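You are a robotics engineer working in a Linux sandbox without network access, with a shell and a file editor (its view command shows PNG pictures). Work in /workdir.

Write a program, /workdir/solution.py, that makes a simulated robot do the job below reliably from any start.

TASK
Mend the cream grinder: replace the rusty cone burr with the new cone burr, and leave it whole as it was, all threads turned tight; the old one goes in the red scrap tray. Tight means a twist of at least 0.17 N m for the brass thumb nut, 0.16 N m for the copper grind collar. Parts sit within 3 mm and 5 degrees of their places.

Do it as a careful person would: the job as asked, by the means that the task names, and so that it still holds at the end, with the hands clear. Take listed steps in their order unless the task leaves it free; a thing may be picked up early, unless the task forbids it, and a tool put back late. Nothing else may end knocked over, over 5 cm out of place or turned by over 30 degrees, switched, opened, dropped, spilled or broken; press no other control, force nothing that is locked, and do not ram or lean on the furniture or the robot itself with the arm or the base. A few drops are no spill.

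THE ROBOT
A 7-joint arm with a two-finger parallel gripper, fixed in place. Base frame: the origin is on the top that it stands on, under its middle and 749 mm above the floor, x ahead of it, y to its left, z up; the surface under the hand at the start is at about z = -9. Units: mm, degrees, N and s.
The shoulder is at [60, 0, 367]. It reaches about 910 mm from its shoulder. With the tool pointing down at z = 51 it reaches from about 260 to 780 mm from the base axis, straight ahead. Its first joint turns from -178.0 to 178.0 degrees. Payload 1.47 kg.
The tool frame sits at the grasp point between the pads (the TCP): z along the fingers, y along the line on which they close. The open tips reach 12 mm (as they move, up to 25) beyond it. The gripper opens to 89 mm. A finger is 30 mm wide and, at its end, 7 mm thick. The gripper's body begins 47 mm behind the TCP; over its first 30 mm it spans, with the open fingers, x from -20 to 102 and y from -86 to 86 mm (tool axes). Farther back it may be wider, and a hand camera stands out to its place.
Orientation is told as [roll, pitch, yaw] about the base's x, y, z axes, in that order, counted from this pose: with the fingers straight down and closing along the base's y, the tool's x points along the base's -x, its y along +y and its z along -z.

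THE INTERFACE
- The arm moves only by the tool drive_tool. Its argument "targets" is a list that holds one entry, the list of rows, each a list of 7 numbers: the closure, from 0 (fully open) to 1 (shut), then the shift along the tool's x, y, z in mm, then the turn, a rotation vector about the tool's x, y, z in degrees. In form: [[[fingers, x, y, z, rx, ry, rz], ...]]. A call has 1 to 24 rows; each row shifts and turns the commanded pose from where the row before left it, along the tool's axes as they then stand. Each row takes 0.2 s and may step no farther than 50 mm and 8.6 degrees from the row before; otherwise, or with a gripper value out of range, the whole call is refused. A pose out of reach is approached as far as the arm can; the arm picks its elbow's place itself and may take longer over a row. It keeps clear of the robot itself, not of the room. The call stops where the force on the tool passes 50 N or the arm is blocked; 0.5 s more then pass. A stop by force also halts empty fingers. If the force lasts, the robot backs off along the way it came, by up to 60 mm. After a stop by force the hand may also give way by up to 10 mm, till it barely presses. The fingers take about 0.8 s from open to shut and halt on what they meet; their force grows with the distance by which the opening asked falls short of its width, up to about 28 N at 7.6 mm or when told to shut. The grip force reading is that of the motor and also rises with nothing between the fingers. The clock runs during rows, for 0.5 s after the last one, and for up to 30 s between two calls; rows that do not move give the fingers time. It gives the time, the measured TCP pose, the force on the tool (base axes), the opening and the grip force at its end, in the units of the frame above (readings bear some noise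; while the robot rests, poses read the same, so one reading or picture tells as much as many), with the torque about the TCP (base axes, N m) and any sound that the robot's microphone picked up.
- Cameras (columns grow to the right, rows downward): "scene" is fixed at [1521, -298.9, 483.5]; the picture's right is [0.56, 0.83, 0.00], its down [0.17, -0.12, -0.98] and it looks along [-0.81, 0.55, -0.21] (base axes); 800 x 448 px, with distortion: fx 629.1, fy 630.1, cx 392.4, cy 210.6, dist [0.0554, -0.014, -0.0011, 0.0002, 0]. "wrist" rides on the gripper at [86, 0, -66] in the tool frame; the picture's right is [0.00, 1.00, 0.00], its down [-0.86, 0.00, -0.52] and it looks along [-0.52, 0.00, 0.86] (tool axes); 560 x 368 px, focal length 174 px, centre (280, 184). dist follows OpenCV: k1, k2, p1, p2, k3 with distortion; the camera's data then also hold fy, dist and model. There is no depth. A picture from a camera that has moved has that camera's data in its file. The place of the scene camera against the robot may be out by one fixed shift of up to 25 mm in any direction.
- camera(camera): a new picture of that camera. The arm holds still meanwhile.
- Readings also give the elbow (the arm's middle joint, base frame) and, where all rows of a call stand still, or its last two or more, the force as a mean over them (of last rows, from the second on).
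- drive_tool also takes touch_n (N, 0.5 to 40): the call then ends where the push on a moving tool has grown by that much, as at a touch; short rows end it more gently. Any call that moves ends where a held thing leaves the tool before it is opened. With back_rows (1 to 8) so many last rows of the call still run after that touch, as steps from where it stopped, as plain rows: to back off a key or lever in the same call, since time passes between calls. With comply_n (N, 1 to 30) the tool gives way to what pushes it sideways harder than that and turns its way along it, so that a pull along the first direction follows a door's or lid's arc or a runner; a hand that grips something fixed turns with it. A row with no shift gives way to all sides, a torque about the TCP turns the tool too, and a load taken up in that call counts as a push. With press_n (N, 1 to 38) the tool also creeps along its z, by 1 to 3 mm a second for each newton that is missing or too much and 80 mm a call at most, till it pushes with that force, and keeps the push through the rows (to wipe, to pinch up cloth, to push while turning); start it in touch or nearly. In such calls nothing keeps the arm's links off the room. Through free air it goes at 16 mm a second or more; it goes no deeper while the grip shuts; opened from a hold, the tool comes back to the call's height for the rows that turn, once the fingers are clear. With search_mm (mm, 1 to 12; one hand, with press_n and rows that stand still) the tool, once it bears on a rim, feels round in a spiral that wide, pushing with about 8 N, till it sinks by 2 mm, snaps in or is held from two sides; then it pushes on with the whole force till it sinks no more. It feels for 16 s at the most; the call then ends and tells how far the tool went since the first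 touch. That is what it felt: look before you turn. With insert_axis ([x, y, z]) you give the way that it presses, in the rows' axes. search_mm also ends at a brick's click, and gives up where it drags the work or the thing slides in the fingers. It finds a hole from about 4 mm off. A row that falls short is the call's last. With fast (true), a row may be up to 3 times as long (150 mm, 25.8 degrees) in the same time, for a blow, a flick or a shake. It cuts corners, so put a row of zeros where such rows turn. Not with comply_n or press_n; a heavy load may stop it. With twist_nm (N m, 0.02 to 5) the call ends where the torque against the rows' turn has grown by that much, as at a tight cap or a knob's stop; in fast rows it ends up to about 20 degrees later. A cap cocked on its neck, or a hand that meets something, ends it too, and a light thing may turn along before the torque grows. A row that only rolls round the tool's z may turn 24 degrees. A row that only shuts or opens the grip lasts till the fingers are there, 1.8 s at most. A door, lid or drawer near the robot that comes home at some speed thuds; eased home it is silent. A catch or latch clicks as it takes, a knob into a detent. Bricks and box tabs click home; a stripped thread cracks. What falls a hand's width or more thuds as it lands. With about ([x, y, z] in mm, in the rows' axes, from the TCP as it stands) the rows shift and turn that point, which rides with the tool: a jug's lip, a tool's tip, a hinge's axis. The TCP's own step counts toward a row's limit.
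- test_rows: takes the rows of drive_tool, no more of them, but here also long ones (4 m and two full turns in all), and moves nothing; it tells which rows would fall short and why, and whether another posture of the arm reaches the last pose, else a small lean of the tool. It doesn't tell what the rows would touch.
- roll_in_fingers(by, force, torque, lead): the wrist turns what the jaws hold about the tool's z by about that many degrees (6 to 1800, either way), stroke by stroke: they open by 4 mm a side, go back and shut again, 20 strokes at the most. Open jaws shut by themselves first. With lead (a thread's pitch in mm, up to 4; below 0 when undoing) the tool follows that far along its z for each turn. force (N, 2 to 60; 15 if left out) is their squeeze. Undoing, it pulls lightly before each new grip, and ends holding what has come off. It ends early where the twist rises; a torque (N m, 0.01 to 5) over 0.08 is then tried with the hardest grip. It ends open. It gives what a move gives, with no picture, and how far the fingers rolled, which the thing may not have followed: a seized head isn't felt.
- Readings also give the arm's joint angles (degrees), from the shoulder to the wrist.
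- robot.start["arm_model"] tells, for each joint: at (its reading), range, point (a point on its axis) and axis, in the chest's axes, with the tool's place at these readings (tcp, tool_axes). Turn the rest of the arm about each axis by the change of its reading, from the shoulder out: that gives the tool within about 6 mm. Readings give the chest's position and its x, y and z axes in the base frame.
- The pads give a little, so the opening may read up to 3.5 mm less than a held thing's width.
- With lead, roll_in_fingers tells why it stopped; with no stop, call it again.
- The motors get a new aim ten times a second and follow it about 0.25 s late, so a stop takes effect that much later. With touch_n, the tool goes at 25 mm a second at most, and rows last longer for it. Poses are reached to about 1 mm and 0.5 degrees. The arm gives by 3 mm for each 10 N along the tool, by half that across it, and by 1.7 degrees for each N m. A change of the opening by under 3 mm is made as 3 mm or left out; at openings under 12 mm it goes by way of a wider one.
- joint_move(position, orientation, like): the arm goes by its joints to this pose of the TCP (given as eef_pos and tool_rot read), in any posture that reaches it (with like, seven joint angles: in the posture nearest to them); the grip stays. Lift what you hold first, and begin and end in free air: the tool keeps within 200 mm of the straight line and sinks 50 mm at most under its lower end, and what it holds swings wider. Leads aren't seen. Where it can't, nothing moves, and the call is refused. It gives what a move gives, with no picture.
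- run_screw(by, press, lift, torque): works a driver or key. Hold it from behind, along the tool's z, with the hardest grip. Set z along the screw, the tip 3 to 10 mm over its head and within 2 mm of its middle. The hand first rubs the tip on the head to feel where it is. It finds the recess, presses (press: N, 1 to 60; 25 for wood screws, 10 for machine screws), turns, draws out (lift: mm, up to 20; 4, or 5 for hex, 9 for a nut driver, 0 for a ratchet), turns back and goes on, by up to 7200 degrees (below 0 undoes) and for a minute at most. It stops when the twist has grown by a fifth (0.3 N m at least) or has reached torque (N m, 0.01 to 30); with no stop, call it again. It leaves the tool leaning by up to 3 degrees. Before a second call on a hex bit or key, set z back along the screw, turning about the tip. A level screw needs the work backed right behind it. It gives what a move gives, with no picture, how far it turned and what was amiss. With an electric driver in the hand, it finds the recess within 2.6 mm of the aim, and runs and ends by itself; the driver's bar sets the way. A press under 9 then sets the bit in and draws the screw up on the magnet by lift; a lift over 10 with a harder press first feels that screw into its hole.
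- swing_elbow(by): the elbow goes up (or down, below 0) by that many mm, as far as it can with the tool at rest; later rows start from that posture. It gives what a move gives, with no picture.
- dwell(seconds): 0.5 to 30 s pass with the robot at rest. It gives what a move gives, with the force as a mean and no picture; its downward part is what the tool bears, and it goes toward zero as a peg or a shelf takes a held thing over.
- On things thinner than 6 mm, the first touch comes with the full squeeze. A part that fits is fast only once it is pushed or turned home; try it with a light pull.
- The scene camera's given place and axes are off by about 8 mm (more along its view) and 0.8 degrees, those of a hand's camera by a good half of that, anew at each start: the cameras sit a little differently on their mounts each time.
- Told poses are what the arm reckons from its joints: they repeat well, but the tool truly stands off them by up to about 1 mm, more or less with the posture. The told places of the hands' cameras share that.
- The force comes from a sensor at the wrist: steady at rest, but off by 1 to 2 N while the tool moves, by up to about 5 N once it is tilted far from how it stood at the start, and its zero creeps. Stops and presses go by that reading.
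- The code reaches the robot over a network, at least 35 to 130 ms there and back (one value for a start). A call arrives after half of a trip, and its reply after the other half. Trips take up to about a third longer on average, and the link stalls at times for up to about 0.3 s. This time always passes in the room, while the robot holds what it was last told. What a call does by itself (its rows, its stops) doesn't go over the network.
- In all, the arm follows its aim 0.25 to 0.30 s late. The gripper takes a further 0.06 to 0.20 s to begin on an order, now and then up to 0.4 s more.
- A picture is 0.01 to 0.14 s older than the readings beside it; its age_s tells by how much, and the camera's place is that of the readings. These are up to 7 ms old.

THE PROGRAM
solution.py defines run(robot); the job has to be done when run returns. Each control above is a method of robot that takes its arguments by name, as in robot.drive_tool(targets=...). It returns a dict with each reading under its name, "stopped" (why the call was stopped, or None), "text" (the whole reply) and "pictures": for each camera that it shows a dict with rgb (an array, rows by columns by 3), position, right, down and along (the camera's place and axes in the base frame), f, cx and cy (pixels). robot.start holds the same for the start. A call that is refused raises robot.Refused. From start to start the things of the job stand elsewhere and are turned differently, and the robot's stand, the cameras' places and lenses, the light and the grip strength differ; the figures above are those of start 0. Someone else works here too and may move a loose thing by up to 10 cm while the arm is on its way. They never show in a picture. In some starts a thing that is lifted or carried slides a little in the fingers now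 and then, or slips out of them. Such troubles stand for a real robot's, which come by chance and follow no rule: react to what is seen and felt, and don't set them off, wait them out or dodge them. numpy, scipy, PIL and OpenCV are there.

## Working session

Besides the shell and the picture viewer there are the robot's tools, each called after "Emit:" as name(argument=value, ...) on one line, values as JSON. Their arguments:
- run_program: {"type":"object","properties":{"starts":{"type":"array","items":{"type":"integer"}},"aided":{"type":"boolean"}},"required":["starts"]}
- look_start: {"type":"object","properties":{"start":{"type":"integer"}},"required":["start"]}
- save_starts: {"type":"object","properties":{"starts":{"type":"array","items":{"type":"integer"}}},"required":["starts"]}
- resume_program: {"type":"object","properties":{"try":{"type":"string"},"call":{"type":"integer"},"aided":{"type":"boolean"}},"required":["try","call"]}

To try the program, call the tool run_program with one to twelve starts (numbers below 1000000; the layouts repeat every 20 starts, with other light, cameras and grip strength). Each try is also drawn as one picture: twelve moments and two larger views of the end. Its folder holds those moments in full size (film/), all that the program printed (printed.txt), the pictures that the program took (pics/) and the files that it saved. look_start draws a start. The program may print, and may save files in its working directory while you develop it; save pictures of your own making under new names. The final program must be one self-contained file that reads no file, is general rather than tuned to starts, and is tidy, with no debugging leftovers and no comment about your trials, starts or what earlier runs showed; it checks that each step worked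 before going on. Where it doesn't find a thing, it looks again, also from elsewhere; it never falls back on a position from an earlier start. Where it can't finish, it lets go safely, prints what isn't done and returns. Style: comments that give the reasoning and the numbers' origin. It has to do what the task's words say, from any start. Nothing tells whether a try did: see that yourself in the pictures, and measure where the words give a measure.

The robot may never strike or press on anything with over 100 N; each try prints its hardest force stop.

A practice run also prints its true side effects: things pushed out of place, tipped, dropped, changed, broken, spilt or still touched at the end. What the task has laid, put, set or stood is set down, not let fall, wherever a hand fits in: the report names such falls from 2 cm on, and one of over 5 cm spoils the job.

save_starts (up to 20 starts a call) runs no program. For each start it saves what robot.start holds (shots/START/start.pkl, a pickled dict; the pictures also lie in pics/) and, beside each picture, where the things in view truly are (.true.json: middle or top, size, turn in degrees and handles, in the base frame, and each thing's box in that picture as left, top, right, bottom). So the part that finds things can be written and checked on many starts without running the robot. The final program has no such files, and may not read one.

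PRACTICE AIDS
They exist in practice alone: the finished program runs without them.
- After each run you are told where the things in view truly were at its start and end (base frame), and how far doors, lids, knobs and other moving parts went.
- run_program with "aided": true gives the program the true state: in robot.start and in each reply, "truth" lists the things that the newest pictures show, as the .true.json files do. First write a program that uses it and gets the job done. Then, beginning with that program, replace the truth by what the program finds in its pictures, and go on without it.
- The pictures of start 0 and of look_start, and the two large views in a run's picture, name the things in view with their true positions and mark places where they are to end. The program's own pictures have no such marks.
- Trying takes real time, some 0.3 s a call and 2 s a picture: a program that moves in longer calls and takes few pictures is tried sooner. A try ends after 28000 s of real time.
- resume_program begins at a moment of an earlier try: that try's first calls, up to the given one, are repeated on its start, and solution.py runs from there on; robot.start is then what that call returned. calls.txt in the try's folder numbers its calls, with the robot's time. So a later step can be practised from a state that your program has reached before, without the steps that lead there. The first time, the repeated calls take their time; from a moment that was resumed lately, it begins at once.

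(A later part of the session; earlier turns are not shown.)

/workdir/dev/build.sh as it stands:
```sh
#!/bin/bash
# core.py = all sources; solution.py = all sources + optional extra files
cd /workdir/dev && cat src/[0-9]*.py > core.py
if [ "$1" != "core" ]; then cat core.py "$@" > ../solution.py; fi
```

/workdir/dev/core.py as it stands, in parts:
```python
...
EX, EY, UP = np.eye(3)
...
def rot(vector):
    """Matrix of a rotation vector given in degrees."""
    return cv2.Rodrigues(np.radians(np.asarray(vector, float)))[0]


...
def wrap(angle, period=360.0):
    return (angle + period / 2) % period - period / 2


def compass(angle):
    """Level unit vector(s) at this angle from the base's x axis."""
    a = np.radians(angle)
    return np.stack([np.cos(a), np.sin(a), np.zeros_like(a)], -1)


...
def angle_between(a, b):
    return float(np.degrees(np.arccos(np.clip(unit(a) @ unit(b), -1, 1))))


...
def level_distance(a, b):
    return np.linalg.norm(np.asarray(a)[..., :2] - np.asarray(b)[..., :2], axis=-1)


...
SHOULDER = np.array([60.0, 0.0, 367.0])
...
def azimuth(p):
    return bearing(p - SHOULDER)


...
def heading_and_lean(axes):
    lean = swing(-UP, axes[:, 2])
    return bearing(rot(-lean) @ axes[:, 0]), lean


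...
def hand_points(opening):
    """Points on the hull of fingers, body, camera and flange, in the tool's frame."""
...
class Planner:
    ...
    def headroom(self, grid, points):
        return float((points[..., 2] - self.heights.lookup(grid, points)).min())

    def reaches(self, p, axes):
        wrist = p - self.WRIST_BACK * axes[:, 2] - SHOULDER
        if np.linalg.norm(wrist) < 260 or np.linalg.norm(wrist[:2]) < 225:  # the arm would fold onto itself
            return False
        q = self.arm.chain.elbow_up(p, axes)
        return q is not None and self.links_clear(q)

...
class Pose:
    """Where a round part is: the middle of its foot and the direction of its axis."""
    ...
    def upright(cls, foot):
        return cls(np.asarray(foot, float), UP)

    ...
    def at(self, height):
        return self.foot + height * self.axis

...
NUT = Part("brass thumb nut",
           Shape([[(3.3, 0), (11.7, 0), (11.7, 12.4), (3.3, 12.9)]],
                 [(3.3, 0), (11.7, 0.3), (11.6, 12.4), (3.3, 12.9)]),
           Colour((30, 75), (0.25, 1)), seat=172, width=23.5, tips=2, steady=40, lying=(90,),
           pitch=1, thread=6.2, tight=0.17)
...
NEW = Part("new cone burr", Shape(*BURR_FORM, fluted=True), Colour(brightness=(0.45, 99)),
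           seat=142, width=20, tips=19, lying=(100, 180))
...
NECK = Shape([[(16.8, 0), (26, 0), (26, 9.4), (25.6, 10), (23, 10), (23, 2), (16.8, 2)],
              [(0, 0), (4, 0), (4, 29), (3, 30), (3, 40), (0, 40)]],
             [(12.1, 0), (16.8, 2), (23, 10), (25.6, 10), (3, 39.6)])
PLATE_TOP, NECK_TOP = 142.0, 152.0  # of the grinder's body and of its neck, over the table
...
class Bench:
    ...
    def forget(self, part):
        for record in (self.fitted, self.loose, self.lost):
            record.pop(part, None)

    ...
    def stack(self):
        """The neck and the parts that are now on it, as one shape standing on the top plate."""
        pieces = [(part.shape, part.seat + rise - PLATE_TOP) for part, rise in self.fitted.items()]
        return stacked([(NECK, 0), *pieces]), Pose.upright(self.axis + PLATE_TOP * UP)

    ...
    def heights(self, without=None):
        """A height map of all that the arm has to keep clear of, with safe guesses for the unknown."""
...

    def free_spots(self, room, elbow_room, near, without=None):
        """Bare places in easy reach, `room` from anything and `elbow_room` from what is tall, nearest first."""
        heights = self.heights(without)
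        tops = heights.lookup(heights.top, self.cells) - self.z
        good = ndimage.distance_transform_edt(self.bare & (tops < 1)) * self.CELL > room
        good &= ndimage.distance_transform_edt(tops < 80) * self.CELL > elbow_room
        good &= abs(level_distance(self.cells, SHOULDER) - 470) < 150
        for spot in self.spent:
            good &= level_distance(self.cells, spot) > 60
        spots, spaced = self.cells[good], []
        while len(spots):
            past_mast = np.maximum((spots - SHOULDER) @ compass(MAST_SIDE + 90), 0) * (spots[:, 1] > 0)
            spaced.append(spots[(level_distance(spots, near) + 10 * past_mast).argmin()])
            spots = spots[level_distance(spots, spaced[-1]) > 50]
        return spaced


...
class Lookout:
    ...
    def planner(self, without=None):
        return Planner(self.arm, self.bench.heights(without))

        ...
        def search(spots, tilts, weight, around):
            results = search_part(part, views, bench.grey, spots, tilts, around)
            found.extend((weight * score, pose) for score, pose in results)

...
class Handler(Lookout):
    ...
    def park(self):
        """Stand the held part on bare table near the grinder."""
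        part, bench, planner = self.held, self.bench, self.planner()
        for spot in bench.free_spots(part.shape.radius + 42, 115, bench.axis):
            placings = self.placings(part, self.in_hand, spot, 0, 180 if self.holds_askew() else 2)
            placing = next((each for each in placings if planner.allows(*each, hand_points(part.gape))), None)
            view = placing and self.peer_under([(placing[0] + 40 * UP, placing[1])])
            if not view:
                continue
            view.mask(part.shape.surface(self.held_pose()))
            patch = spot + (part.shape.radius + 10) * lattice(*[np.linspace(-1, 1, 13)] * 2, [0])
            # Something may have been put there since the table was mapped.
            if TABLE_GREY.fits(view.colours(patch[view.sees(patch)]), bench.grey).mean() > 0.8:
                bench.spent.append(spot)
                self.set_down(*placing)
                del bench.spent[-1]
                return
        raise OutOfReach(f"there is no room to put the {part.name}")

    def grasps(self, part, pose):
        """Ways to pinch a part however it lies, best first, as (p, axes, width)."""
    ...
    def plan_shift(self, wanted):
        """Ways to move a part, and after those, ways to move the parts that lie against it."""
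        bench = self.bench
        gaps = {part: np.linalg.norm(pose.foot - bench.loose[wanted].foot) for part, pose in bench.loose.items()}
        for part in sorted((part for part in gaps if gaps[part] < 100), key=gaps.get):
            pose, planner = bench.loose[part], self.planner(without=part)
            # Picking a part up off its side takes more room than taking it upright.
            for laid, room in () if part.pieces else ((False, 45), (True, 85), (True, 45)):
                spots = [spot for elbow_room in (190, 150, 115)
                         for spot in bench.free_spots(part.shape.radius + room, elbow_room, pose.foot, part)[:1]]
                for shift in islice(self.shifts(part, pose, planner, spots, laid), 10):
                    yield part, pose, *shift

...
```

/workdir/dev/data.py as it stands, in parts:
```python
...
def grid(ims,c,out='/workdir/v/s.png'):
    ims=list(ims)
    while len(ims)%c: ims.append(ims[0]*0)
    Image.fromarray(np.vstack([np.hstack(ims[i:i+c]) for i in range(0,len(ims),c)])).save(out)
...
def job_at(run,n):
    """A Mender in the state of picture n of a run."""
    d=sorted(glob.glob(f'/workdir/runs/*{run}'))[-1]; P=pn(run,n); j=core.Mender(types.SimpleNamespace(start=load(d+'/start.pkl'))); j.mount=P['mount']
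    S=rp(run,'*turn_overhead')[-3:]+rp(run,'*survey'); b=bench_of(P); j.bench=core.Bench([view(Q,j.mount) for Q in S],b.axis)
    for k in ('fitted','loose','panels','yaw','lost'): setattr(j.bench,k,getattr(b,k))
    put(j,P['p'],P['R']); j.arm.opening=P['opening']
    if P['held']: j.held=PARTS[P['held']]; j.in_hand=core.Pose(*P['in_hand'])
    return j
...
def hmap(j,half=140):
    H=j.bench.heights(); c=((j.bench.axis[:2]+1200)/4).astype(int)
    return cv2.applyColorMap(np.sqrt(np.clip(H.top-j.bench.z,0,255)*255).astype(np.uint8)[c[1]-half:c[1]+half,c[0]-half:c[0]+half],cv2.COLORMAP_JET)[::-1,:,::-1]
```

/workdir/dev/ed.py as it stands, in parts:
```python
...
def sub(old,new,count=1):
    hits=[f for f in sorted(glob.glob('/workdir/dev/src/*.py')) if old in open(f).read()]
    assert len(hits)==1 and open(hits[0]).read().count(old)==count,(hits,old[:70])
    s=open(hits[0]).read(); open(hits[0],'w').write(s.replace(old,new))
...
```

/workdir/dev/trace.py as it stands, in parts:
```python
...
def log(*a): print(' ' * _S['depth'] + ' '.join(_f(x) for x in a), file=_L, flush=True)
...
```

```bash
cd /workdir/runs; ls -d *start79 *start19 *start39 *start59 *start99 *start119 2>/dev/null; grep -n '!!\|>shift\|=shut_on\|>set_down\|=resting' 069_start79/log.txt | cut -c1-260 | head -60; cat ../dev/trace.py; cat ../dev/x_drop3.py
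```

```text
011_start19
015_start19
015_start39
016_start19
040_start59
044_start59
049_start119
050_start119
053_start119
053_start79
053_start99
054_start79
054_start99
056_start79
057_start79
058_start79
059_start99
069_start79
40:   =resting_places new -> ((0.37, P([560.7 517.4 9.5] t98.0@135)), (0.36, P([560.9 517.6 9.5] t98.2@136)), (0.36, P([560.9 517.6 9.4] t98.0@135)), (0.35, P([560.2 517.6 10.2] t101.5@134)) ..24) 33s
48:    =resting_places new -> ((0.46, P([559.7 517.0 11.1] t102.0@133)), (0.45, P([560.1 517.4 10.6] t101.0@135)), (0.43, P([560.0 517.8 9.9] t100.0@136)), (0.30, P([555.9 514.5 9.0] t97.1@124)) ..20) 4s
49:  >shift new
54:   =shut_on P([7.3 -0.0 20.3] t115.0@0) None 29.10
56:   >set_down [638.2 203.0 31.7] H(-71.6 l33.2,11.1)
74:    =resting_places new -> ((0.47, P([641.7 209.7 8.1] t98.4@-77)), (0.46, P([639.4 209.5 9.3] t98.1@-73)), (0.28, P([646.6 211.9 8.5] t96.8@-74)), (0.26, P([632.3 206.2 9.3] t99.2@-54)) ..12) 2s
76:  >shift new
81:   =shut_on P([30.0 0.0 17.2] t85.2@180) None 28.20
83:   >set_down [636.0 209.7 25.1] H(-71.6 l-4.7,-1.6)
96:    =resting_places new -> ((0.42, P([647.3 177.5 10.2] t100.5@109)), (0.27, P([640.7 176.7 9.6] t99.3@94)), (0.27, P([652.6 180.6 10.5] t101.9@123)), (0.24, P([655.8 179.2 9.8] t97.9@107)) ..12) 2s
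98:  >shift new
104:   =shut_on P([30.6 -0.0 16.9] t84.9@180) None 27.80
106:   >set_down [647.8 160.1 27.7] H(91.6 l0.0,-0.0)
119:    =resting_places new -> ((0.46, P([646.8 191.9 10.2] t100.2@-87)), (0.42, P([649.7 192.0 10.3] t98.3@-92)), (0.27, P([646.6 192.3 8.6] t97.1@-74)), (0.25, P([639.3 190.1 10.5] t101.2@-71)) ..12) 
121:  >shift new
127:   =shut_on P([31.1 -0.0 17.0] t84.9@180) None 28.40
129:   >set_down [642.0 209.7 25.1] H(-71.8 l-4.7,-1.6)
142:    =resting_places new -> ((0.42, P([652.7 178.6 10.0] t99.8@109)), (0.40, P([652.4 178.5 9.9] t99.9@109)), (0.27, P([651.9 178.9 9.4] t96.8@94)), (0.26, P([658.3 180.6 9.1] t96.2@122)) ..12) 2s
144:  >shift new
150:   =shut_on P([30.5 -0.0 17.6] t84.9@180) None 27.90
152:   >set_down [653.8 160.1 27.7] H(91.5 l0.0,-0.0)
165:    =resting_places new -> ((0.45, P([652.5 190.8 10.3] t101.4@-87)), (0.27, P([644.1 189.6 8.7] t98.3@-71)), (0.25, P([652.3 191.0 9.9] t96.0@-73)), (0.24, P([648.4 190.4 10.7] t98.1@-91)) ..12) 2s
167:  >shift new
173:   =shut_on P([31.1 0.0 17.6] t84.9@-180) None 27.80
175:   >set_down [642.0 209.7 25.1] H(-71.8 l-4.7,-1.6)
188:    =resting_places new -> ((0.43, P([652.5 179.0 10.0] t100.4@109)), (0.25, P([651.0 180.7 9.8] t100.5@93)), (0.24, P([656.9 179.2 10.5] t97.1@106)), (0.21, P([650.1 210.1 8.8] t100.8@-75)) ..12) 2s
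189: !!make_handy Trouble('the new cone burr will not stand up')
199:   =resting_places new -> ((0.47, P([653.6 179.2 10.1] t98.9@112)), (0.46, P([653.1 179.0 10.1] t98.4@110)), (0.37, P([649.7 178.2 10.5] t98.2@101)), (0.35, P([655.1 179.5 10.7] t98.2@106)) ..24) 17s
207:    =resting_places new -> ((0.45, P([653.0 179.0 10.6] t100.0@108)), (0.42, P([652.8 179.0 10.4] t100.5@110)), (0.28, P([652.2 178.9 9.9] t99.6@96)), (0.26, P([658.0 182.3 10.7] t101.6@123)) ..12) 2s
208:  >shift new
213:   =shut_on P([-30.9 0.0 19.1] t90.1@0) None 27.90
215:   >set_down [649.1 167.6 39.0] H(61.5 l52.7,-28.6)
233:    =resting_places new -> ((0.59, P([649.4 167.0 -4.7] t0.9@116)), (0.58, P([648.9 167.0 -4.6] t1.0@52)), (0.15, P([645.5 163.9 26.5] t175.3@-162)), (0.12, P([657.7 158.6 10.4] t94.5@113)) ..9) 
250:  =shut_on P([-12.0 0.0 36.1] t130.0@-0) None 27.60
257:  >set_down [358.4 114.2 27.8] H(104.5 l48.4,12.5)
278:  =shut_on P([0.5 0.0 34.1] t180.0@0) None 27.60
287:   =shut_on P([0.5 -0.0 33.6] t180.0@0) None 27.50
295:   =shut_on P([0.5 0.0 33.6] t179.8@-180) None 27.70
303:   =shut_on P([0.2 -0.0 33.9] t179.9@180) None 28.00
313:  >set_down [575.2 331.4 29.4] H(32.8 l0.0,-0.0)
332:  =shut_on P([-0.2 0.0 35.8] t180.0@0) None 28.10
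338:  >set_down [347.5 475.7 31.2] H(58.9 l0.0,-0.0)
357:  =shut_on P([0.3 0.0 26.6] t179.9@180) None 27.80
366:   =shut_on P([0.8 0.0 27.0] t179.9@180) None 27.90
374:   =shut_on P([0.5 0.0 27.2] t179.9@-0) None 27.70
382:   =shut_on P([0.7 0.0 27.7] t179.8@-180) None 28.10
390:   =shut_on P([0.6 0.0 27.7] t179.9@-180) None 28.20
398:   =shut_on P([0.7 0.0 27.6] t179.9@180) None 27.60
406:   =shut_on P([0.3 0.0 27.2] t180.0@0) None 28.20
414:   =shut_on P([0.1 0.0 28.1] t179.9@0) None 28.20
424:  >set_down [455.3 475.4 23.5] H(50.3 l0.0,-0.0)
444:  =shut_on P([0.5 -0.0 43.5] t179.9@180) None 28.00
450: >set_down [199.2 465.0 42.9] H(73.3 l0.0,-0.0)
463:  =resting_places rusty -> ((0.72, P([199.5 465.9 -0.6] t0.7@67)), (0.23, P([186.9 465.7 14.0] t100.8@0)), (0.21, P([209.5 457.9 14.3] t101.2@142)), (0.20, P([209.0 475.4 14.0] t101.0@-124)) ..24) 4s
481:   =shut_on P([1.0 0.0 43.7] t179.8@-180) None 27.60
496: !!insert Trouble('the new cone burr slipped out of the fingers')
522:    =resting_places new -> ((0.56, P([397.9 304.5 138.0] t3.6@15)), (0.47, P([394.6 311.9 141.2] t17.7@-53)), (0.38, P([403.2 317.0 142.0] t25.6@-106)), (0.34, P([391.3 305.7 141.3] t17.8@-6)) ..23) 8s
536:   =shut_on P([-0.3 0.0 27.7] t180.0@0) None 27.70
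557:   =shut_on P([-0.4 -0.0 27.1] t180.0@0) None 27.70
563:   =shut_on P([-0.2 -0.0 28.6] t179.9@180) None 27.70


# ======== development harness (not part of the final program) ========
import pickle as _pk, time as _time, inspect as _insp, functools as _ft, traceback as _tb
_L = open('log.txt', 'w'); _S = dict(depth=0, n=0, calls=0, truth={}, job=None)
def _f(x):
    if isinstance(x, Part): return x.name.split()[-1] if x not in (NEW, RUSTY, RING, PILE) else 'pile' if x is PILE else x.name.split()[0]
    if isinstance(x, Pose): return f'P({_f(x.foot)} t{x.tilt:.1f}@{bearing(x.axis):.0f})'
    if isinstance(x, View): return f"V{x.picture.get('n', 0)}"
    if isinstance(x, Shape): return 'S'
    if isinstance(x, np.ndarray):
        if x.shape == (3, 3): h, l = heading_and_lean(x); return f'H({h:.1f} l{l[0]:.1f},{l[1]:.1f})'
        return '[' + ' '.join(f'{v:.1f}' for v in x) + ']' if x.ndim == 1 and len(x) < 9 else f'A{x.shape}'
    if isinstance(x, (float, np.floating)): return f'{x:.2f}'
    if isinstance(x, (list, tuple)): return '(' + ', '.join(_f(v) for v in x[:4]) + (f' ..{len(x)}' if len(x) > 4 else '') + ')'
    if callable(x): return getattr(x, '__name__', 'fn')
    return str(x)
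def log(*a): print(' ' * _S['depth'] + ' '.join(_f(x) for x in a), file=_L, flush=True)
def _wrap(cls, name, quiet):
    fn = getattr(cls, name)
    @_ft.wraps(fn)
    def w(self, *a, **k):
        if isinstance(self, Lookout): _S['job'] = self
        if not quiet: log('>' + name, *a)
        _S['depth'] += 1; t = _time.process_time()
        try: r = fn(self, *a, **k)
        except Exception as e:
            _S['depth'] -= 1
            if not getattr(e, 'logged', 0): log('!!' + name, repr(e)); e.logged = 1
            raise
        _S['depth'] -= 1; t = _time.process_time() - t
        if name in ('sight_held', 'shut_on'): log('=' + name, self.in_hand, r, self.arm.squeeze)
        elif name == 'sight_grinder': log('=' + name, r, self.bench.axis, self.bench.yaw)
        elif name == 'sits_right': log('=sits_right', r)
        elif name == 'survey': log('=survey', self.mount, self.bench.axis, self.bench.yaw, *[(k, *v) for k, v in self.bench.panels.items()])
        elif quiet: log('=' + name, *a[:quiet - 1], '->', r, f'{t:.0f}s' if t > 2 else '')
        return r
    setattr(cls, name, w)
for _c in (Lookout, Handler, Mender):
    for _n, _v in list(vars(_c).items()):
        if _insp.isfunction(_v) and _n not in ('__init__', 'look', 'hull', 'planner', 'check_hold', 'travel', 'grip_point', 'placings', 'grasps', 'slot_heading', 'heading_for', 'held_pose', 'shifts', 'plan_shift', 'is_handy', 'take_fitted', 'look_at', 'look_round', 'persist', 'mend', 'hover', 'take', 'lower', 'let_go', 'lift_clear', 'allow_for_slide', 'follow', 'sides', 'grips', 'sides_for', 'peer_under'):
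            _wrap(_c, _n, {'fit_upright': 1, 'resting_places': 2, 'spot_lid': 1, 'tab_bearing': 1, 'plan_shift': 1, 'sight_held': 1, 'sight_grinder': 1, 'shut_on': 1, 'comes_away': 1, 'sits_right': 2, 'in_tray': 1}.get(_n, 0))
_wrap(Bench, 'find_panel', 2)
class _Proxy:
    def __init__(s, r): s.r = r; s.start = r.start; s.Refused = r.Refused; s.note(r.start); _pk.dump(r.start, open('start.pkl', 'wb'))
    def note(s, o):
        for t in o.get('truth', []):
            if 'centre' in t: _S['truth'][t['name']] = t
    def __getattr__(s, name):
        def call(**k):
            o = getattr(s.r, name)(**k); s.note(o); _S['calls'] += 1; j = _S['job']
            if name == 'camera':
                P = o['pictures'][k['camera']]; _S['n'] += 1; P['n'] = _S['n']
                tag = [f.function for f in _insp.stack()[1:] if f.function not in ('w', 'look', 'call', 'look_at', 'look_round', 'peer_under', '<listcomp>', '<genexpr>')][0]
                b = j.bench
                _pk.dump(dict(P, p=j.arm.p, R=j.arm.axes, opening=j.arm.opening, truth=dict(_S['truth']), mount=j.mount, held=j.held and j.held.name, in_hand=j.held and (j.in_hand.foot, j.in_hand.axis),
                              bench=b and dict(axis=b.axis, yaw=b.yaw, grey=b.grey, fitted={x.name: v for x, v in b.fitted.items()}, lost={x.name: v for x, v in b.lost.items()}, loose={x.name: (v.foot, v.axis) for x, v in b.loose.items()}, panels=dict(b.panels))), open(f"p{_S['n']:03d}_{tag}.pkl", 'wb'))
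                log(f"#{_S['calls']} pic {_S['n']} {tag}")
            elif name == 'test_rows':
                if o['text'].startswith('would') or _S['calls'] < 25: log(f"#{_S['calls']} test", o['text'][:120])
            elif 'eef_pos' in o:
                R = Rotation.from_euler('xyz', o['tool_rot'], degrees=True).as_matrix() @ FINGERS_DOWN; rows = np.array(k.get('targets', [[[0] * 7]])[0], float)
                st = (o['stopped'] or '').replace('stopped in ', '').split(';')[0].replace('the force on the tool changed by as much as was asked', 'touch').replace('the torque grew by the amount asked', 'twist')
                extra = [l for l in o['text'].split('\n') if any(w in l for w in ('sound', 'hear', 'click', 'crack', 'thud', 'first touch', 'short'))]
                t = j and j.held and _S['truth'].get((j.held.pieces or [j.held])[0].name)
                log(f"#{_S['calls']} t{o['clock']:.0f} {len(rows)}r d{_f(rows[:, 1:4].sum(0))} rz{rows[:, 6].sum():.0f}", *[f'{a}={_f(v)}' for a, v in k.items() if a not in ('targets', 'like', 'position', 'orientation')], '|', np.array(o['eef_pos']), R,
                    'F', np.array(o.get('mean force', o['ft_force'])), f"T{o['torque'][2]:.2f} o{o['opening']:.1f}", st, *extra, f"true{t['centre']} tilt{t['tilt']}" if t else '', f"yaw{t['yaw']:.0f}" if t and j.held.pitch else '', 'q' + str([int(v) for v in o['joint angles']]) if abs(o['joint angles'][2]) > 50 or j and j.held is PILE and len(rows) > 8 and not k.get('touch_n') or 'short' in st else '')
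            return o
        return call
_run = run
def run(robot):
    try: _run(_Proxy(robot))
    except Exception: log(_tb.format_exc()); raise

_offer = Mender.offer; _D = {}
def _drop_offer(self, part):
    home = _offer(self, part); arm = self.arm
    if 'rng' not in _D:
        _D['rng'] = r = np.random.default_rng(int(abs(sum(self.robot.start['eef_pos'])) * 10)); _D['n'] = [NEW, (NUT, RING, COLLAR)[r.integers(3)]]
    if part in _D['n']:
        _D['n'].remove(part); r = _D['rng']
        arm.move(arm.aim + r.uniform() ** 2 * 25 * compass(r.uniform(0, 360)) - r.uniform(0, 15) * UP, pace=10); arm.fingers(arm.opening + 7); arm.move(arm.aim + 25 * UP); arm.fingers(0); self.look()
        t = _S['truth'][part.name]; print('DROP', part.name, np.rint(t['centre'] - self.bench.axis), t['tilt'])
        arm.stopped = 'left the tool'; self.check_hold()
    return home
Mender.offer = _drop_offer
```

```bash
cd /workdir/dev; cat t_far.py; cat ed.py; ls
```

```text
import os; os.environ['OMP_NUM_THREADS']='1'; os.environ['OPENBLAS_NUM_THREADS']='1'
from core import *; from data import *; import glob,pickle,types,sys,time
cv2.setNumThreads(1)
RUN={0:'045_start60',1:'045_start61',2:'043_start62',3:'045_start63',4:'043_start64',5:'045_start65',6:'043_start66',7:'045_start67',8:'043_start68',9:'045_start69',10:'045_start70',11:'045_start71',12:'045_start72',13:'050_start113',14:'045_start74',15:'045_start75',16:'044_start76',17:'043_start57',18:'043_start58',19:'050_start119'}
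def mk(i):
    d=f'../runs/{RUN.get(i,i)}/'; st=load(d+'start.pkl')
    Ps=[load(f) for f in sorted(glob.glob(d+'p*turn_overhead.pkl'))[-3:]+sorted(glob.glob(d+'p*survey.pkl'))]
    F=load(sorted(glob.glob(d+'p*_find.pkl'))[0]); j=Mender(types.SimpleNamespace(start=st)); j.mount=F['mount']
    j.bench=Bench([view(P,F['mount']) for P in Ps],F['bench']['axis']); j.bench.panels=F['bench']['panels']
    X=load(sorted(glob.glob(d+'p*_examine.pkl'))[2]); B=X['truth']['new cone burr']
    m=[l for l in open(d+'log.txt') if '=resting_places new' in l][1]; yaw=float(re.search(r'@(-?\d+)',m).group(1))
    return j,np.array(B['centre'],float),B['tilt'],yaw
def plan(j):
    n=0
    for part,pose,p,R,w,pl in j.plan_shift(NEW):
        n+=1; top=at_height(SHOULDER+400*compass(azimuth(p)),395); put(j,top,hand(azimuth(p))); j.arm.opening=89; P=j.planner(); hull=j.hull(w+18)
        for rise in 2*part.shape.radius+np.array([5,25,70]):
            if P.allows(p+rise*UP,R,hull) and P.route(p+rise*UP,R,hull):
                end=abs(R[:,1]@pose.axis)>0.7
                return f"{'E' if end else 'a'}{angle_between(R[:,2],-UP):.0f}/{pose.seen_from(p,R).carried_by(*pl).tilt:.0f}"
    return f'NONE{n}'
if __name__=='__main__':
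    far=float(sys.argv[1]); bare=int(sys.argv[2]); N=int(sys.argv[3])
    for i in map(int,sys.argv[4:]):
        j,c,tilt,yaw=mk(i); rng=np.random.default_rng(i); out=[]; t0=time.time()
        if bare: j.bench.fitted={}
        for k in range(N):
            while True:
                cc=c+rng.normal(0,[1.2,1.2,0.6]); yy=yaw+rng.normal(0,3); tt=tilt+rng.normal(0,2)*(tilt>0)
                if not far: break
                cc=at_height(c+far*np.sqrt(rng.random())*compass(rng.random()*360),j.bench.z+12.3); yy=rng.random()*360; tt=100
                H=j.bench.heights(NEW)
                if H.lookup(H.widened(20),cc)<j.bench.z+1 and j.bench.lookup(j.bench.table_top,cc[:1],cc[1:2])[0]>0.5 and level_distance(cc,SHOULDER)<790: break
            a=np.sin(np.radians(tt))*compass(yy)+np.cos(np.radians(tt))*UP; j.bench.loose[NEW]=Pose(cc-15*a,a)
            r='handy' if j.is_handy(NEW) else plan(j)
            out.append(r+(f'(d{level_distance(cc,SHOULDER):.0f} y{wrap(yy-azimuth(cc)):.0f})' if 'NONE' in r and far else '')); del j.bench.loose[NEW]
        print(i,int(level_distance(c,SHOULDER)),tilt,int(wrap(yaw-azimuth(c))),'|',' '.join(out),f'{(time.time()-t0)/N:.0f}s',flush=True)
import glob
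def sub(old,new,count=1):
    hits=[f for f in sorted(glob.glob('/workdir/dev/src/*.py')) if old in open(f).read()]
    assert len(hits)==1 and open(hits[0]).read().count(old)==count,(hits,old[:70])
    s=open(hits[0]).read(); open(hits[0],'w').write(s.replace(old,new))
def span(a,b,new):
    """Replace from the text a up to (not including) the text b (None: end of file)."""
    hits=[f for f in sorted(glob.glob('/workdir/dev/src/*.py')) if a in open(f).read()]
    assert len(hits)==1 and open(hits[0]).read().count(a)==1,(hits,a)
    s=open(hits[0]).read(); i=s.index(a); j=s.index(b,i+1) if b else len(s)
    open(hits[0],'w').write(s[:i]+new+s[j:])
base.py
build.sh
burrset.py
cams.npy
core.py
core_old.py
ctx.sh
data.py
e1.py
e2.py
e3.py
e4.py
e5.py
e6.py
e7.py
ed.py
final_046.py
final_049.py
lg.py
mounts.pkl
shapes0.py
sheet.py
src
src_v1
src_v2
src_v3
src_v4
src_v5
src_v6
src_v7
t_8.py
t_burr.py
t_cal.py
t_cams.py
t_dbg.py
t_far.py
t_find.py
t_find2.py
t_grey.py
t_grey2.py
t_held.py
t_held2.py
t_leaf.py
t_leaf2.py
t_lid.py
t_mos.py
t_neck.py
t_park.py
t_plan.py
t_plate.py
t_reg.py
t_rim.py
t_scan.py
t_scan2.py
t_seat.py
t_seat2.py
t_slides.py
t_st.py
t_stand.py
t_tab.py
trace.py
util.py
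x_bel.py
x_bel2.py
x_burr.py
x_drop.py
x_drop2.py
x_drop3.py
x_droppile.py
x_droppile2.py
x_el.py
x_end.py
x_extra.py
x_mast.py
x_pile.py
x_rel.py
x_stop.py
x_test.py
```

```bash
cd /workdir/dev; ./build.sh core; sed -n 49,76p ../runs/069_start79/log.txt | cut -c1-200; python3 - <<'E'
from core import *; from data import *
import glob
print([f.split('/')[-1] for f in sorted(glob.glob('../runs/069_start79/p0[0-3]*'))])
E
```

```text
  >shift new
   #37 t94 9r d[28.0 -15.7 5.2] rz10 | [551.5 517.2 65.2] H(131.0 l-17.3,-35.8) F [-0.5 -0.1 0.2] T0.04 o48.0    
   #38 t96 6r d[16.7 -7.1 22.1] rz0 touch_n=4.00 | [552.5 517.1 37.6] H(131.0 l-17.2,-35.7) F [-0.5 -0.1 0.1] T0.04 o48.0    
   #39 t98 4r d[3.8 -1.8 4.3] rz0 touch_n=3.00 | [551.5 517.9 31.0] H(131.0 l-17.3,-35.8) F [-0.3 -0.1 0.2] T0.04 o48.0    
    #40 t100 4r d[0.0 0.0 0.0] rz0 | [551.7 518.0 31.3] H(131.0 l-17.2,-35.7) F [-0.3 -0.1 0.3] T0.04 o30.4    
   =shut_on P([7.3 -0.0 20.3] t115.0@0) None 29.10
   #41 t101 3r d[-14.7 6.3 -19.2] rz0 | [551.5 517.4 56.1] H(131.1 l-17.2,-35.8) F [-0.5 -0.2 -0.8] T0.05 o30.4  true[550.0, 527.0, 32.0] tilt100  
   >set_down [638.2 203.0 31.7] H(-71.6 l33.2,11.1)
    >right_elbow [638.2 203.0 59.7] H(-71.6 l33.2,11.1)
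     #42 t107 24r d[-305.4 -163.8 -157.2] rz17 | [496.4 228.8 298.9] H(112.0 l-8.6,-8.6) F [0.1 0.1 -0.6] T0.00 o30.4  true[491.0, 246.0, 280.0] tilt74  
     #43 t109 9r d[-82.7 -82.7 -91.6] rz8 | [436.7 132.9 395.5] H(103.9 l0.2,0.0) F [-0.2 0.2 -0.8] T0.01 o30.4  true[431.0, 154.0, 381.0] tilt63  
     #44 t113 1r d[0.0 0.0 0.0] rz0 | [437.3 132.7 394.8] H(-71.5 l33.1,11.1) F [0.1 -0.2 -0.7] T0.02 o30.4  true[440.0, 125.0, 371.0] tilt98  
    #46 t118 24r d[156.3 -189.2 228.5] rz0 | [616.4 195.1 118.6] H(-71.5 l33.1,11.1) F [0.2 -0.3 -0.7] T0.01 o30.4  true[619.0, 187.0, 94.0] tilt98  
    #47 t120 6r d[33.2 -23.6 48.1] rz0 | [639.0 203.2 60.4] H(-71.5 l33.1,11.1) F [0.2 -0.1 -0.6] T0.01 o30.4  true[642.0, 195.0, 36.0] tilt98  
    #48 t122 5r d[13.3 0.3 19.1] rz0 touch_n=4.00 | [638.2 203.5 36.8] H(-71.5 l33.2,11.2) F [0.3 0.1 -0.6] T0.03 o30.4  true[641.0, 195.0, 13.0] tilt98  
    #49 t123 16r d[14.7 0.1 20.2] rz0 touch_n=3.00 | [638.7 203.0 33.0] H(-71.5 l33.1,11.1) F [0.5 0.2 0.4] T0.03 o30.4 row 5: touch true[642.0, 195.0, 9.0] tilt98  
    #50 t125 4r d[0.0 0.0 0.0] rz0 | [638.7 203.0 32.9] H(-71.5 l33.1,11.1) F [0.3 0.0 0.2] T0.03 o64.7    
    #51 t126 3r d[-20.1 -0.0 -28.7] rz0 | [638.1 202.7 67.6] H(-71.5 l33.1,11.1) F [0.2 0.0 -0.1] T0.02 o64.7    
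   >examine new [641.6 194.3 8.3]
    #53 t128 7r d[-8.8 -5.9 -7.8] rz23 | [643.7 209.5 78.8] H(-96.7 l-0.1,0.0) F [0.0 -0.1 0.1] T0.01 o88.9    
    #54 pic 14 examine
    #56 t133 16r d[1.4 21.2 0.2] rz-115 | [627.2 189.7 78.8] H(18.5 l0.0,-0.0) F [0.1 0.0 0.2] T0.00 o88.9    
    #57 pic 15 examine
    #59 t137 16r d[1.4 21.1 0.2] rz-115 | [652.3 182.9 78.7] H(133.6 l-0.0,-0.1) F [0.0 -0.3 0.2] T0.01 o88.9    
    #60 pic 16 examine
    =resting_places new -> ((0.47, P([641.7 209.7 8.1] t98.4@-77)), (0.46, P([639.4 209.5 9.3] t98.1@-73)), (0.28, P([646.6 211.9 8.5] t96.8@-74)), (0.26, P([632.3 206.2 9.3] t99.2@-54)) ..12) 2s
  >find new
  >shift new
['p001_turn_overhead.pkl', 'p002_turn_overhead.pkl', 'p003_turn_overhead.pkl', 'p004_survey.pkl', 'p005_survey.pkl', 'p006_survey.pkl', 'p007_survey.pkl', 'p008_find.pkl', 'p009_find.pkl', 'p010_find.pkl', 'p011_examine.pkl', 'p012_examine.pkl', 'p013_examine.pkl', 'p014_examine.pkl', 'p015_examine.pkl', 'p016_examine.pkl', 'p017_examine.pkl', 'p018_examine.pkl', 'p019_examine.pkl', 'p020_examine.pkl', 'p021_examine.pkl', 'p022_examine.pkl', 'p023_examine.pkl', 'p024_examine.pkl', 'p025_examine.pkl', 'p026_examine.pkl', 'p027_examine.pkl', 'p028_examine.pkl', 'p029_examine.pkl', 'p030_examine.pkl', 'p031_examine.pkl', 'p032_find.pkl', 'p033_find.pkl', 'p034_find.pkl', 'p035_examine.pkl', 'p036_examine.pkl', 'p037_examine.pkl', 'p038_examine.pkl', 'p039_examine.pkl']
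```

```bash
cd /workdir/dev; python3 - <<'E'
from core import *; from data import *
j=job_at('069_start79',13); b=j.bench
a=np.sin(np.radians(102))*compass(133)+np.cos(np.radians(102))*UP
b.forget(NEW); b.loose[NEW]=Pose(np.array([559.7,517,11.1]),a)
print(b.axis,b.panels)
for room in (100,60):
  for er in (190,150,115):
    S=b.free_spots(room,er,b.loose[NEW].foot,NEW); print(room,er,[(int(s[0]),int(s[1]),int(level_distance(s,SHOULDER))) for s in S])
im=np.ascontiguousarray(hmap(j,180)); grid([cv2.resize(im,None,fx=2,fy=2,interpolation=0)],1)
E
```

```text
[399.36 305.51  -4.6 ] {'tray': (array([202.69, 461.51,  -4.6 ]), np.float64(15.83333333333333)), 'card': (array([621.36, 460.18,  -4.6 ]), np.float64(175.83333333333331)), 'leaflet': (array([711.36, 651.51,  -4.6 ]), np.float64(14.166666666666664))}
100 190 [(641, 193, 612), (617, 145, 576), (665, 127, 618), (581, 109, 532), (23, 403, 405), (-6, 445, 450)]
100 150 [(611, 283, 619), (629, 235, 616), (599, 193, 573), (647, 175, 613), (569, 151, 531), (617, 133, 573), (527, 121, 482), (665, 115, 616), (575, 97, 524), (479, 97, 430), (425, 91, 376), (371, 91, 324), (389, 43, 332), (35, 367, 368), (17, 421, 423), (-18, 385, 393), (-30, 445, 454)]
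100 115 [(455, 475, 618), (413, 505, 616), (611, 283, 619), (629, 235, 616), (587, 205, 565), (647, 187, 616), (551, 169, 519), (605, 157, 567), (515, 133, 474), (653, 133, 608), (569, 121, 523), (215, 301, 339), (473, 103, 426), (617, 97, 565), (533, 85, 481), (419, 97, 372), (359, 115, 320), (455, 55, 399), (377, 67, 324), (71, 325, 325), (35, 367, 368), (17, 421, 423), (5, 325, 330), (-18, 385, 393), (-30, 445, 454), (-48, 343, 360)]
60 190 [(329, 553, 615), (641, 193, 612), (617, 145, 576), (167, 595, 605), (665, 127, 618), (581, 109, 532), (119, 577, 580), (65, 403, 403), (47, 463, 463), (17, 421, 423), (0, 487, 491)]
60 150 [(389, 523, 618), (341, 541, 610), (611, 283, 619), (629, 235, 616), (599, 193, 573), (647, 175, 613), (569, 151, 531), (617, 133, 573), (527, 121, 482), (167, 595, 605), (665, 115, 616), (575, 97, 524), (479, 97, 430), (623, 79, 568), (119, 577, 580), (425, 91, 376), (533, 67, 478), (371, 91, 324), (461, 49, 404), (89, 361, 362), (407, 43, 350), (59, 421, 421), (41, 487, 487), (35, 373, 374), (11, 445, 448), (-24, 481, 488), (-12, 397, 404), (-48, 433, 446)]
60 115 [(455, 475, 618), (413, 505, 616), (575, 343, 619), (371, 535, 619), (359, 481, 566), (593, 295, 609), (323, 553, 612), (623, 253, 617), (575, 235, 566), (611, 199, 586), (557, 187, 531), (653, 169, 617), (515, 157, 481), (593, 151, 554), (221, 343, 379), (467, 133, 428), (551, 121, 506), (167, 595, 605), (635, 121, 588), (221, 289, 331), (413, 121, 373), (503, 97, 453), (593, 91, 541), (173, 325, 344), (353, 133, 322), (119, 577, 580), (449, 85, 398), (671, 85, 617), (545, 67, 490), (629, 55, 572), (377, 85, 328), (485, 49, 428), (119, 337, 342), (413, 49, 356), (77, 373, 373), (59, 421, 421), (449, 13, 389), (41, 487, 487), (59, 325, 325), (383, 7, 323), (23, 385, 387), (11, 445, 448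), (5, 337, 341), (-24, 481, 488), (-24, 409, 418), (-42, 361, 375), (-60, 445, 461), (-90, 487, 510), (-78, 397, 420)]
```

View /workdir/v/s.png

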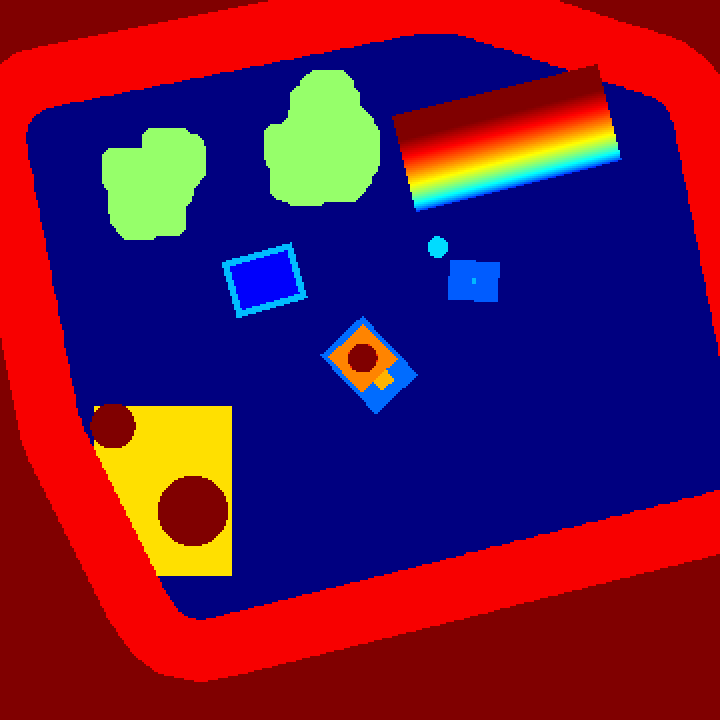

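```bash
cd /workdir/dev; cp -r src src_v8; python3 - <<'E'
from ed import *
sub('''    def free_spots(self, room, elbow_room, near, without=None):
        """Bare places in easy reach, `room` from anything and `elbow_room` from what is tall, nearest first."""
''','''    def free_spots(self, room, elbow_room, spread, near, without=None):
        """Bare places within `spread` of the middle of the arm's reach, nearest first.

        They are `room` from anything at all, and `elbow_room` from what is tall.
        """
''')
sub("good &= abs(level_distance(self.cells, SHOULDER) - 470) < 150","good &= abs(level_distance(self.cells, SHOULDER) - 470) < spread")
sub("bench.free_spots(part.shape.radius + 42, 115, bench.axis)","bench.free_spots(part.shape.radius + 42, 115, 150, bench.axis)")
sub('''                spots = [spot for elbow_room in (190, 150, 115)
                         for spot in bench.free_spots(part.shape.radius + room, elbow_room, pose.foot, part)[:1]]
''','''                # The hand can lean furthest far from tall things and in the middle of the arm's reach.
                spots = [spot for wishes in ((190, 70), (150, 70), (190, 150), (150, 150), (115, 150))
                         for spot in bench.free_spots(part.shape.radius + room, *wishes, pose.foot, part)[:1]]
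''')
E
./build.sh core; grep -n free_spots src/*.py; (timeout 500 python3 t_far.py 0 0 3 19 0 10 14 > /tmp/a.txt 2>&1 &) ; python3 - <<'E'
from core import *; from data import *
j=job_at('069_start5006',41); b=j.bench
print(b.loose.keys() and [(p.name,v.foot,v.tilt) for p,v in b.loose.items()], b.axis,b.yaw,[p.name for p in b.fitted],[p.name for p in b.lost])
E
grep -n '!!\|>shift\|=resting\|pic ' ../runs/069_start5006/log.txt | sed -n '30,70p' | cut -c1-220
```

```text
src/30_things.py:404:    def free_spots(self, room, elbow_room, spread, near, without=None):
src/50_handle.py:170:        for spot in bench.free_spots(part.shape.radius + 42, 115, 150, bench.axis):
src/50_handle.py:240:                         for spot in bench.free_spots(part.shape.radius + room, *wishes, pose.foot, part)[:1]]
[('new cone burr', array([478.43, 335.39,  -7.46]), 2.2593637402793743), ('hopper with its bellows and lid', array([365.23, 298.42,  -7.1 ]), 0.0), ('copper grind collar', array([ 77.65, 335.21,  -7.1 ]), 0.0), ('ring burr', array([311.63, 563.65,  -7.2 ]), 0.0)] [231.12 404.73  -7.2 ] 216.33333333333334 ['rusty cone burr'] ['brass thumb nut']
269:   #182 pic 25 find
271:   #185 pic 26 find
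272:   =resting_places nut -> ((0.50, P([182.5 425.2 132.5] t2.6@-79)), (0.17, P([184.2 430.1 145.6] t84.6@-121)), (0.17, P([179.7 418.6 145.7] t93.1@72)), (0.13, P([190.2 416.4 145.1] t88.5@137)) ..54) 29s
278:    #190 pic 27 examine
280:    #193 pic 28 examine
282:    #196 pic 29 examine
283:    =resting_places nut -> ((0.57, P([183.3 424.8 132.2] t0.1@86)), (0.23, P([180.1 428.8 144.5] t87.7@-35)), (0.22, P([194.3 427.2 146.2] t81.6@-168)), (0.19, P([181.7 424.7 148.2] t95.8@3)) ..36) 5s
284:  >shift nut
285:  !!shift OutOfReach('the brass thumb nut cannot be reached')
290:   #199 pic 30 find
292:   #202 pic 31 find
294:   #205 pic 32 find
295:   =resting_places nut -> ((0.57, P([183.2 425.1 132.6] t1.5@-71)), (0.26, P([180.4 428.9 145.0] t88.2@-38)), (0.26, P([181.7 429.1 145.5] t85.6@-50)), (0.21, P([181.0 413.6 146.3] t85.4@79)) ..52) 34s
298:    #208 pic 33 examine
300:    #211 pic 34 examine
302:    #214 pic 35 examine
303:    =resting_places nut -> ((0.57, P([183.1 424.8 132.4] t1.2@87)), (0.26, P([181.2 425.4 147.8] t99.4@17)), (0.25, P([180.4 425.6 144.4] t98.1@2)), (0.17, P([192.2 422.3 149.2] t89.1@163)) ..34) 5s
304:  >shift nut
305:  !!shift OutOfReach('the brass thumb nut cannot be reached')
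310:   #217 pic 36 find
312:   #220 pic 37 find
314:   #223 pic 38 find
315:   =resting_places nut -> ((0.58, P([183.0 424.8 132.8] t0.6@54)), (0.24, P([181.3 429.2 145.9] t87.0@-50)), (0.24, P([180.0 428.9 145.3] t86.7@-36)), (0.24, P([178.2 428.1 144.8] t84.7@-16)) ..52) 35s
318:    #226 pic 39 examine
320:    #229 pic 40 examine
322:    #232 pic 41 examine
323:    =resting_places nut -> ((0.58, P([183.0 424.9 132.6] t0.3@-164)), (0.24, P([180.1 429.2 145.1] t88.7@-38)), (0.23, P([181.2 425.3 146.4] t97.7@19)), (0.21, P([181.5 424.6 148.2] t97.5@4)) ..35) 5s
324:  >shift nut
325:  !!shift OutOfReach('the brass thumb nut cannot be reached')
```

```bash
cd /workdir/dev; python3 - <<'E'
from core import *; from data import *
P=pn('069_start5006',41); print(P['truth']['brass thumb nut']); print(P['truth']['cream grinder'] if 'cream grinder' in P['truth'] else P['truth'].keys())
j=job_at('069_start5006',41); b=j.bench
for z in (132.6,133.5,134.8):
    b.forget(NUT); b.loose[NUT]=Pose.upright(np.array([183,424.9,z]))
    print(z,[(np.round(p),round(heading_and_lean(R)[0]),round(angle_between(R[:,2],-UP)),w) for _,_,p,R,w,pl in islice(j.plan_shift(NUT),4)])
E
cat /tmp/a.txt
```

```text
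{'name': 'brass thumb nut', 'centre': [183.0, 424.0, 139.0], 'size': [24.0, 24.0, 13.0], 'yaw': -100.0, 'tilt': 0, 'foot_top_z': [132.0, 145.0]}
{'name': 'cream grinder', 'centre': [219.0, 420.0, 83.0], 'size': [116.0, 162.0, 182.0], 'yaw': -144.0, 'tilt': 0, 'foot_top_z': [-8.0, 174.0]}
132.6 []
133.5 [(array([183., 425., 161.]), 180, 0, 23.5), (array([183., 425., 161.]), -45, 0, 23.5), (array([183., 425., 161.]), -30, 0, 23.5), (array([183., 425., 161.]), -15, 0, 23.5)]
134.8 [(array([183., 425., 162.]), 180, 0, 23.5), (array([183., 425., 162.]), -45, 0, 23.5), (array([183., 425., 162.]), -30, 0, 23.5), (array([183., 425., 162.]), -15, 0, 23.5)]
19 720 100 85 | a35/100 NONE0 a46/100 3s
```

```bash
cd /workdir/dev; sleep 20; cat /tmp/a.txt; grep -n 'PLATE_TOP' src/*.py; (timeout 550 python3 t_far.py 0 0 24 19 > /tmp/a.txt 2>&1 &) ; timeout 550 python3 t_far.py 0 1 24 19; cat /tmp/a.txt
```

```text
19 720 100 85 | a35/100 NONE0 a46/100 3s
0 633 100 153 | a16/100 a15/100 a12/100 1s
10 700 100 -110 | a50/10 a49/10 a48/10 1s
14 417 100 -38 | a24/100 a3/95 a0/100 2s
src/30_things.py:116:PLATE_TOP, NECK_TOP = 142.0, 152.0  # of the grinder's body and of its neck, over the table
src/30_things.py:254:        scores = view.follows(self.axis + PLATE_TOP * UP + edges, along).mean(-1).max(1).mean(1)
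src/30_things.py:322:        pieces = [(part.shape, part.seat + rise - PLATE_TOP) for part, rise in self.fitted.items()]
src/30_things.py:323:        return stacked([(NECK, 0), *pieces]), Pose.upright(self.axis + PLATE_TOP * UP)
src/30_things.py:326:        return self.z + PLATE_TOP + self.stack()[0].height
src/30_things.py:329:        return self.axis + lattice([-45, 45], [-45, 45], [25, PLATE_TOP]) @ rot(UP * self.yaw).T
src/30_things.py:343:        heights.add_box(self.axis, self.yaw, (98, 98), z + PLATE_TOP)
src/30_things.py:345:        heights.add_post(self.axis, 3, z + PLATE_TOP + NECK.height)
src/40_look.py:250:        for low, high, around in ((PLATE_TOP - 1, NECK_TOP + 1, [bench.stack()]), (-1, 90, [])):  # on it, then round it
src/40_look.py:285:            over_plate = PLATE_TOP * (level_distance(place, bench.axis) < 70)
19 720 100 85 | a35/100 a22/100 a6/100 a15/100 a6/100 a11/100 a15/100 a9/100 a15/100 a54/100 a0/100 a15/100 a15/100 a11/100 a27/100 a15/100 a4/100 a35/100 a15/100 a11/100 a15/100 a12/100 a53/100 a17/100 3s
```

```bash
cd /workdir/dev; sleep 15; cat /tmp/a.txt; python3 - <<'E'
from ed import *
sub("PLATE_TOP, NECK_TOP = 142.0, 152.0  # of the grinder's body and of its neck, over the table",
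    "PLATE_TOP, NECK_FOOT, NECK_TOP = 140.0, 142.0, 152.0  # heights on the grinder, over the table")
sub("part.seat + rise - PLATE_TOP)","part.seat + rise - NECK_FOOT)")
sub("Pose.upright(self.axis + PLATE_TOP * UP)","Pose.upright(self.axis + NECK_FOOT * UP)")
sub("self.z + PLATE_TOP + self.stack()","self.z + NECK_FOOT + self.stack()")
sub("z + PLATE_TOP + NECK.height","z + NECK_FOOT + NECK.height")
E
./build.sh core; python3 - <<'E'
from core import *; from data import *
j=job_at('069_start5006',41); b=j.bench
for z in (130.5,131,131.5,132.6):
    b.forget(NUT); b.loose[NUT]=Pose.upright(np.array([183,424.9,z]))
    print(z,[(np.round(p),round(heading_and_lean(R)[0]),round(angle_between(R[:,2],-UP)),w) for _,_,p,R,w,pl in islice(j.plan_shift(NUT),2)])
E
```

```text
19 720 100 85 | a35/100 NONE0 a46/100 NONE0 a24/100 NONE0 a25/100 a22/100 NONE0 a54/95 a29/100 NONE0 a24/100 a24/100 a27/100 NONE0 a22/100 a35/100 NONE0 NONE0 a24/100 NONE0 a53/95 NONE0 3s
130.5 []
131 [(array([174., 425., 159.]), 180, 0, 23.5), (array([174., 422., 159.]), -165, 0, 23.5)]
131.5 [(array([183., 425., 159.]), 180, 0, 23.5), (array([183., 425., 159.]), -45, 0, 23.5)]
132.6 [(array([183., 425., 160.]), 180, 0, 23.5), (array([183., 425., 160.]), -45, 0, 23.5)]
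```

```bash
cd /workdir/dev; for r in 5002 91; do grep '=resting\|!!' ../runs/069_start$r/log.txt | tail -3 | cut -c1-150; done; python3 - <<'E'
from core import *; from data import *
import collections
ims=[]
for run,n in (('069_start5002',65),('069_start91',192)):
    j=job_at(run,n); b=j.bench
    m=[l for l in open(f'../runs/{run}/log.txt') if '=resting_places new' in l][-1]
    g=re.search(r'P\(\[(\S+) (\S+) (\S+)\] t(\S+)@(-?\d+)',m); x,y,z,t,yaw=map(float,g.groups())
    pose=Pose(np.array([x,y,z]),np.sin(np.radians(t))*compass(yaw)+np.cos(np.radians(t))*UP)
    b.forget(NEW); b.loose[NEW]=pose
    print(run,b.axis,b.yaw,(pose.at(15)-b.axis)@rot(UP*b.yaw),wrap(yaw-b.yaw),'tray',(pose.at(15)-b.panels['tray'][0])@rot(UP*b.panels['tray'][1]),wrap(yaw-b.panels['tray'][1]),level_distance(pose.foot,SHOULDER),azimuth(pose.foot),azimuth(b.axis),[(p.name,np.round(v.foot)) for p,v in b.loose.items()])
    P=j.planner(without=NEW); C=collections.Counter(); best=[]
    for p,R,w in j.grasps(NEW,pose):
        hull=np.vstack([hand_points(w+18),hand_points(w+8)])
        h=P.headroom(P.tight,p-1.5*UP+hull@R.T); h2=P.headroom(P.heights.top,p+hand_points(w+8)@R.T)
        C[(h>=0,h2>=0,P.reaches(p,R) if h2>=0 else None)]+=1
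    print(C)
    H=b.heights(); c=((pose.foot[:2]+1200)/4).astype(int); half=50
    ims.append(cv2.resize(np.ascontiguousarray(cv2.applyColorMap(np.sqrt(np.clip(H.top-b.z,0,255)*255).astype(np.uint8)[c[1]-half:c[1]+half,c[0]-half:c[0]+half],cv2.COLORMAP_JET)[::-1,:,::-1]),None,fx=4,fy=4,interpolation=0))
grid(ims,2)
E
```

```text
   =resting_places new -> ((0.41, P([301.3 251.0 8.8] t99.7@149)), (0.40, P([301.5 251.5 9.0] t99.5@153)), (0.22, P([172.6 141.1 11.4] t107.2@49)), (0
    =resting_places new -> ((0.33, P([301.5 251.7 9.9] t99.0@154)), (0.33, P([300.7 250.5 9.5] t97.5@150)), (0.26, P([276.0 267.2 4.7] t85.3@-36)), (0
  !!shift OutOfReach('the new cone burr cannot be reached')
   =resting_places new -> ((0.46, P([116.3 344.8 12.6] t98.4@-34)), (0.45, P([116.1 344.4 11.9] t98.6@-32)), (0.29, P([117.0 344.2 13.9] t74.2@-25)), 
    =resting_places new -> ((0.47, P([115.7 344.2 13.1] t99.0@-30)), (0.46, P([116.0 344.7 12.5] t98.0@-33)), (0.23, P([117.3 344.2 11.5] t67.3@-37)),
  !!shift OutOfReach('the new cone burr cannot be reached')
069_start5002 [266.78 338.41  -5.8 ] 276.6666666666667 [82.16 11.95 13.35] -122.66666666666669 tray [-365.55   76.32   13.35] 74.0 348.81963820863064 46.18478031460523 58.57445660636144 [('hopper with its bellows and lid', array([407., 443.,  -6.])), ('copper grind collar', array([227., 497.,  -6.])), ('ring burr', array([113., 431.,  -6.])), ('brass thumb nut', array([ 77., 358.,  -6.])), ('rusty cone burr', array([428., 605.,  -1.])), ('new cone burr', array([302., 252.,  10.]))]
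Counter({(False, False, None): 1105, (False, True, True): 42, (False, True, False): 1, (True, True, False): 1})
069_start91 [379.69 316.79  -5.4 ] -2.500000000000001 [-251.79    9.03   16.15] -27.5 tray [ 2.78 27.31 16.15] -175.0 348.6776878436589 80.80782421536689 44.73885000776555 [('hopper with its bellows and lid', array([514., 198.,  -5.])), ('copper grind collar', array([268., 451.,  -5.])), ('ring burr', array([339., 110.,  -5.])), ('brass thumb nut', array([413.,  90.,  -5.])), ('rusty cone burr', array([184., 482.,  -5.])), ('new cone burr', array([116., 344.,  13.]))]
Counter({(False, False, None): 1148, (False, True, True): 1})
```

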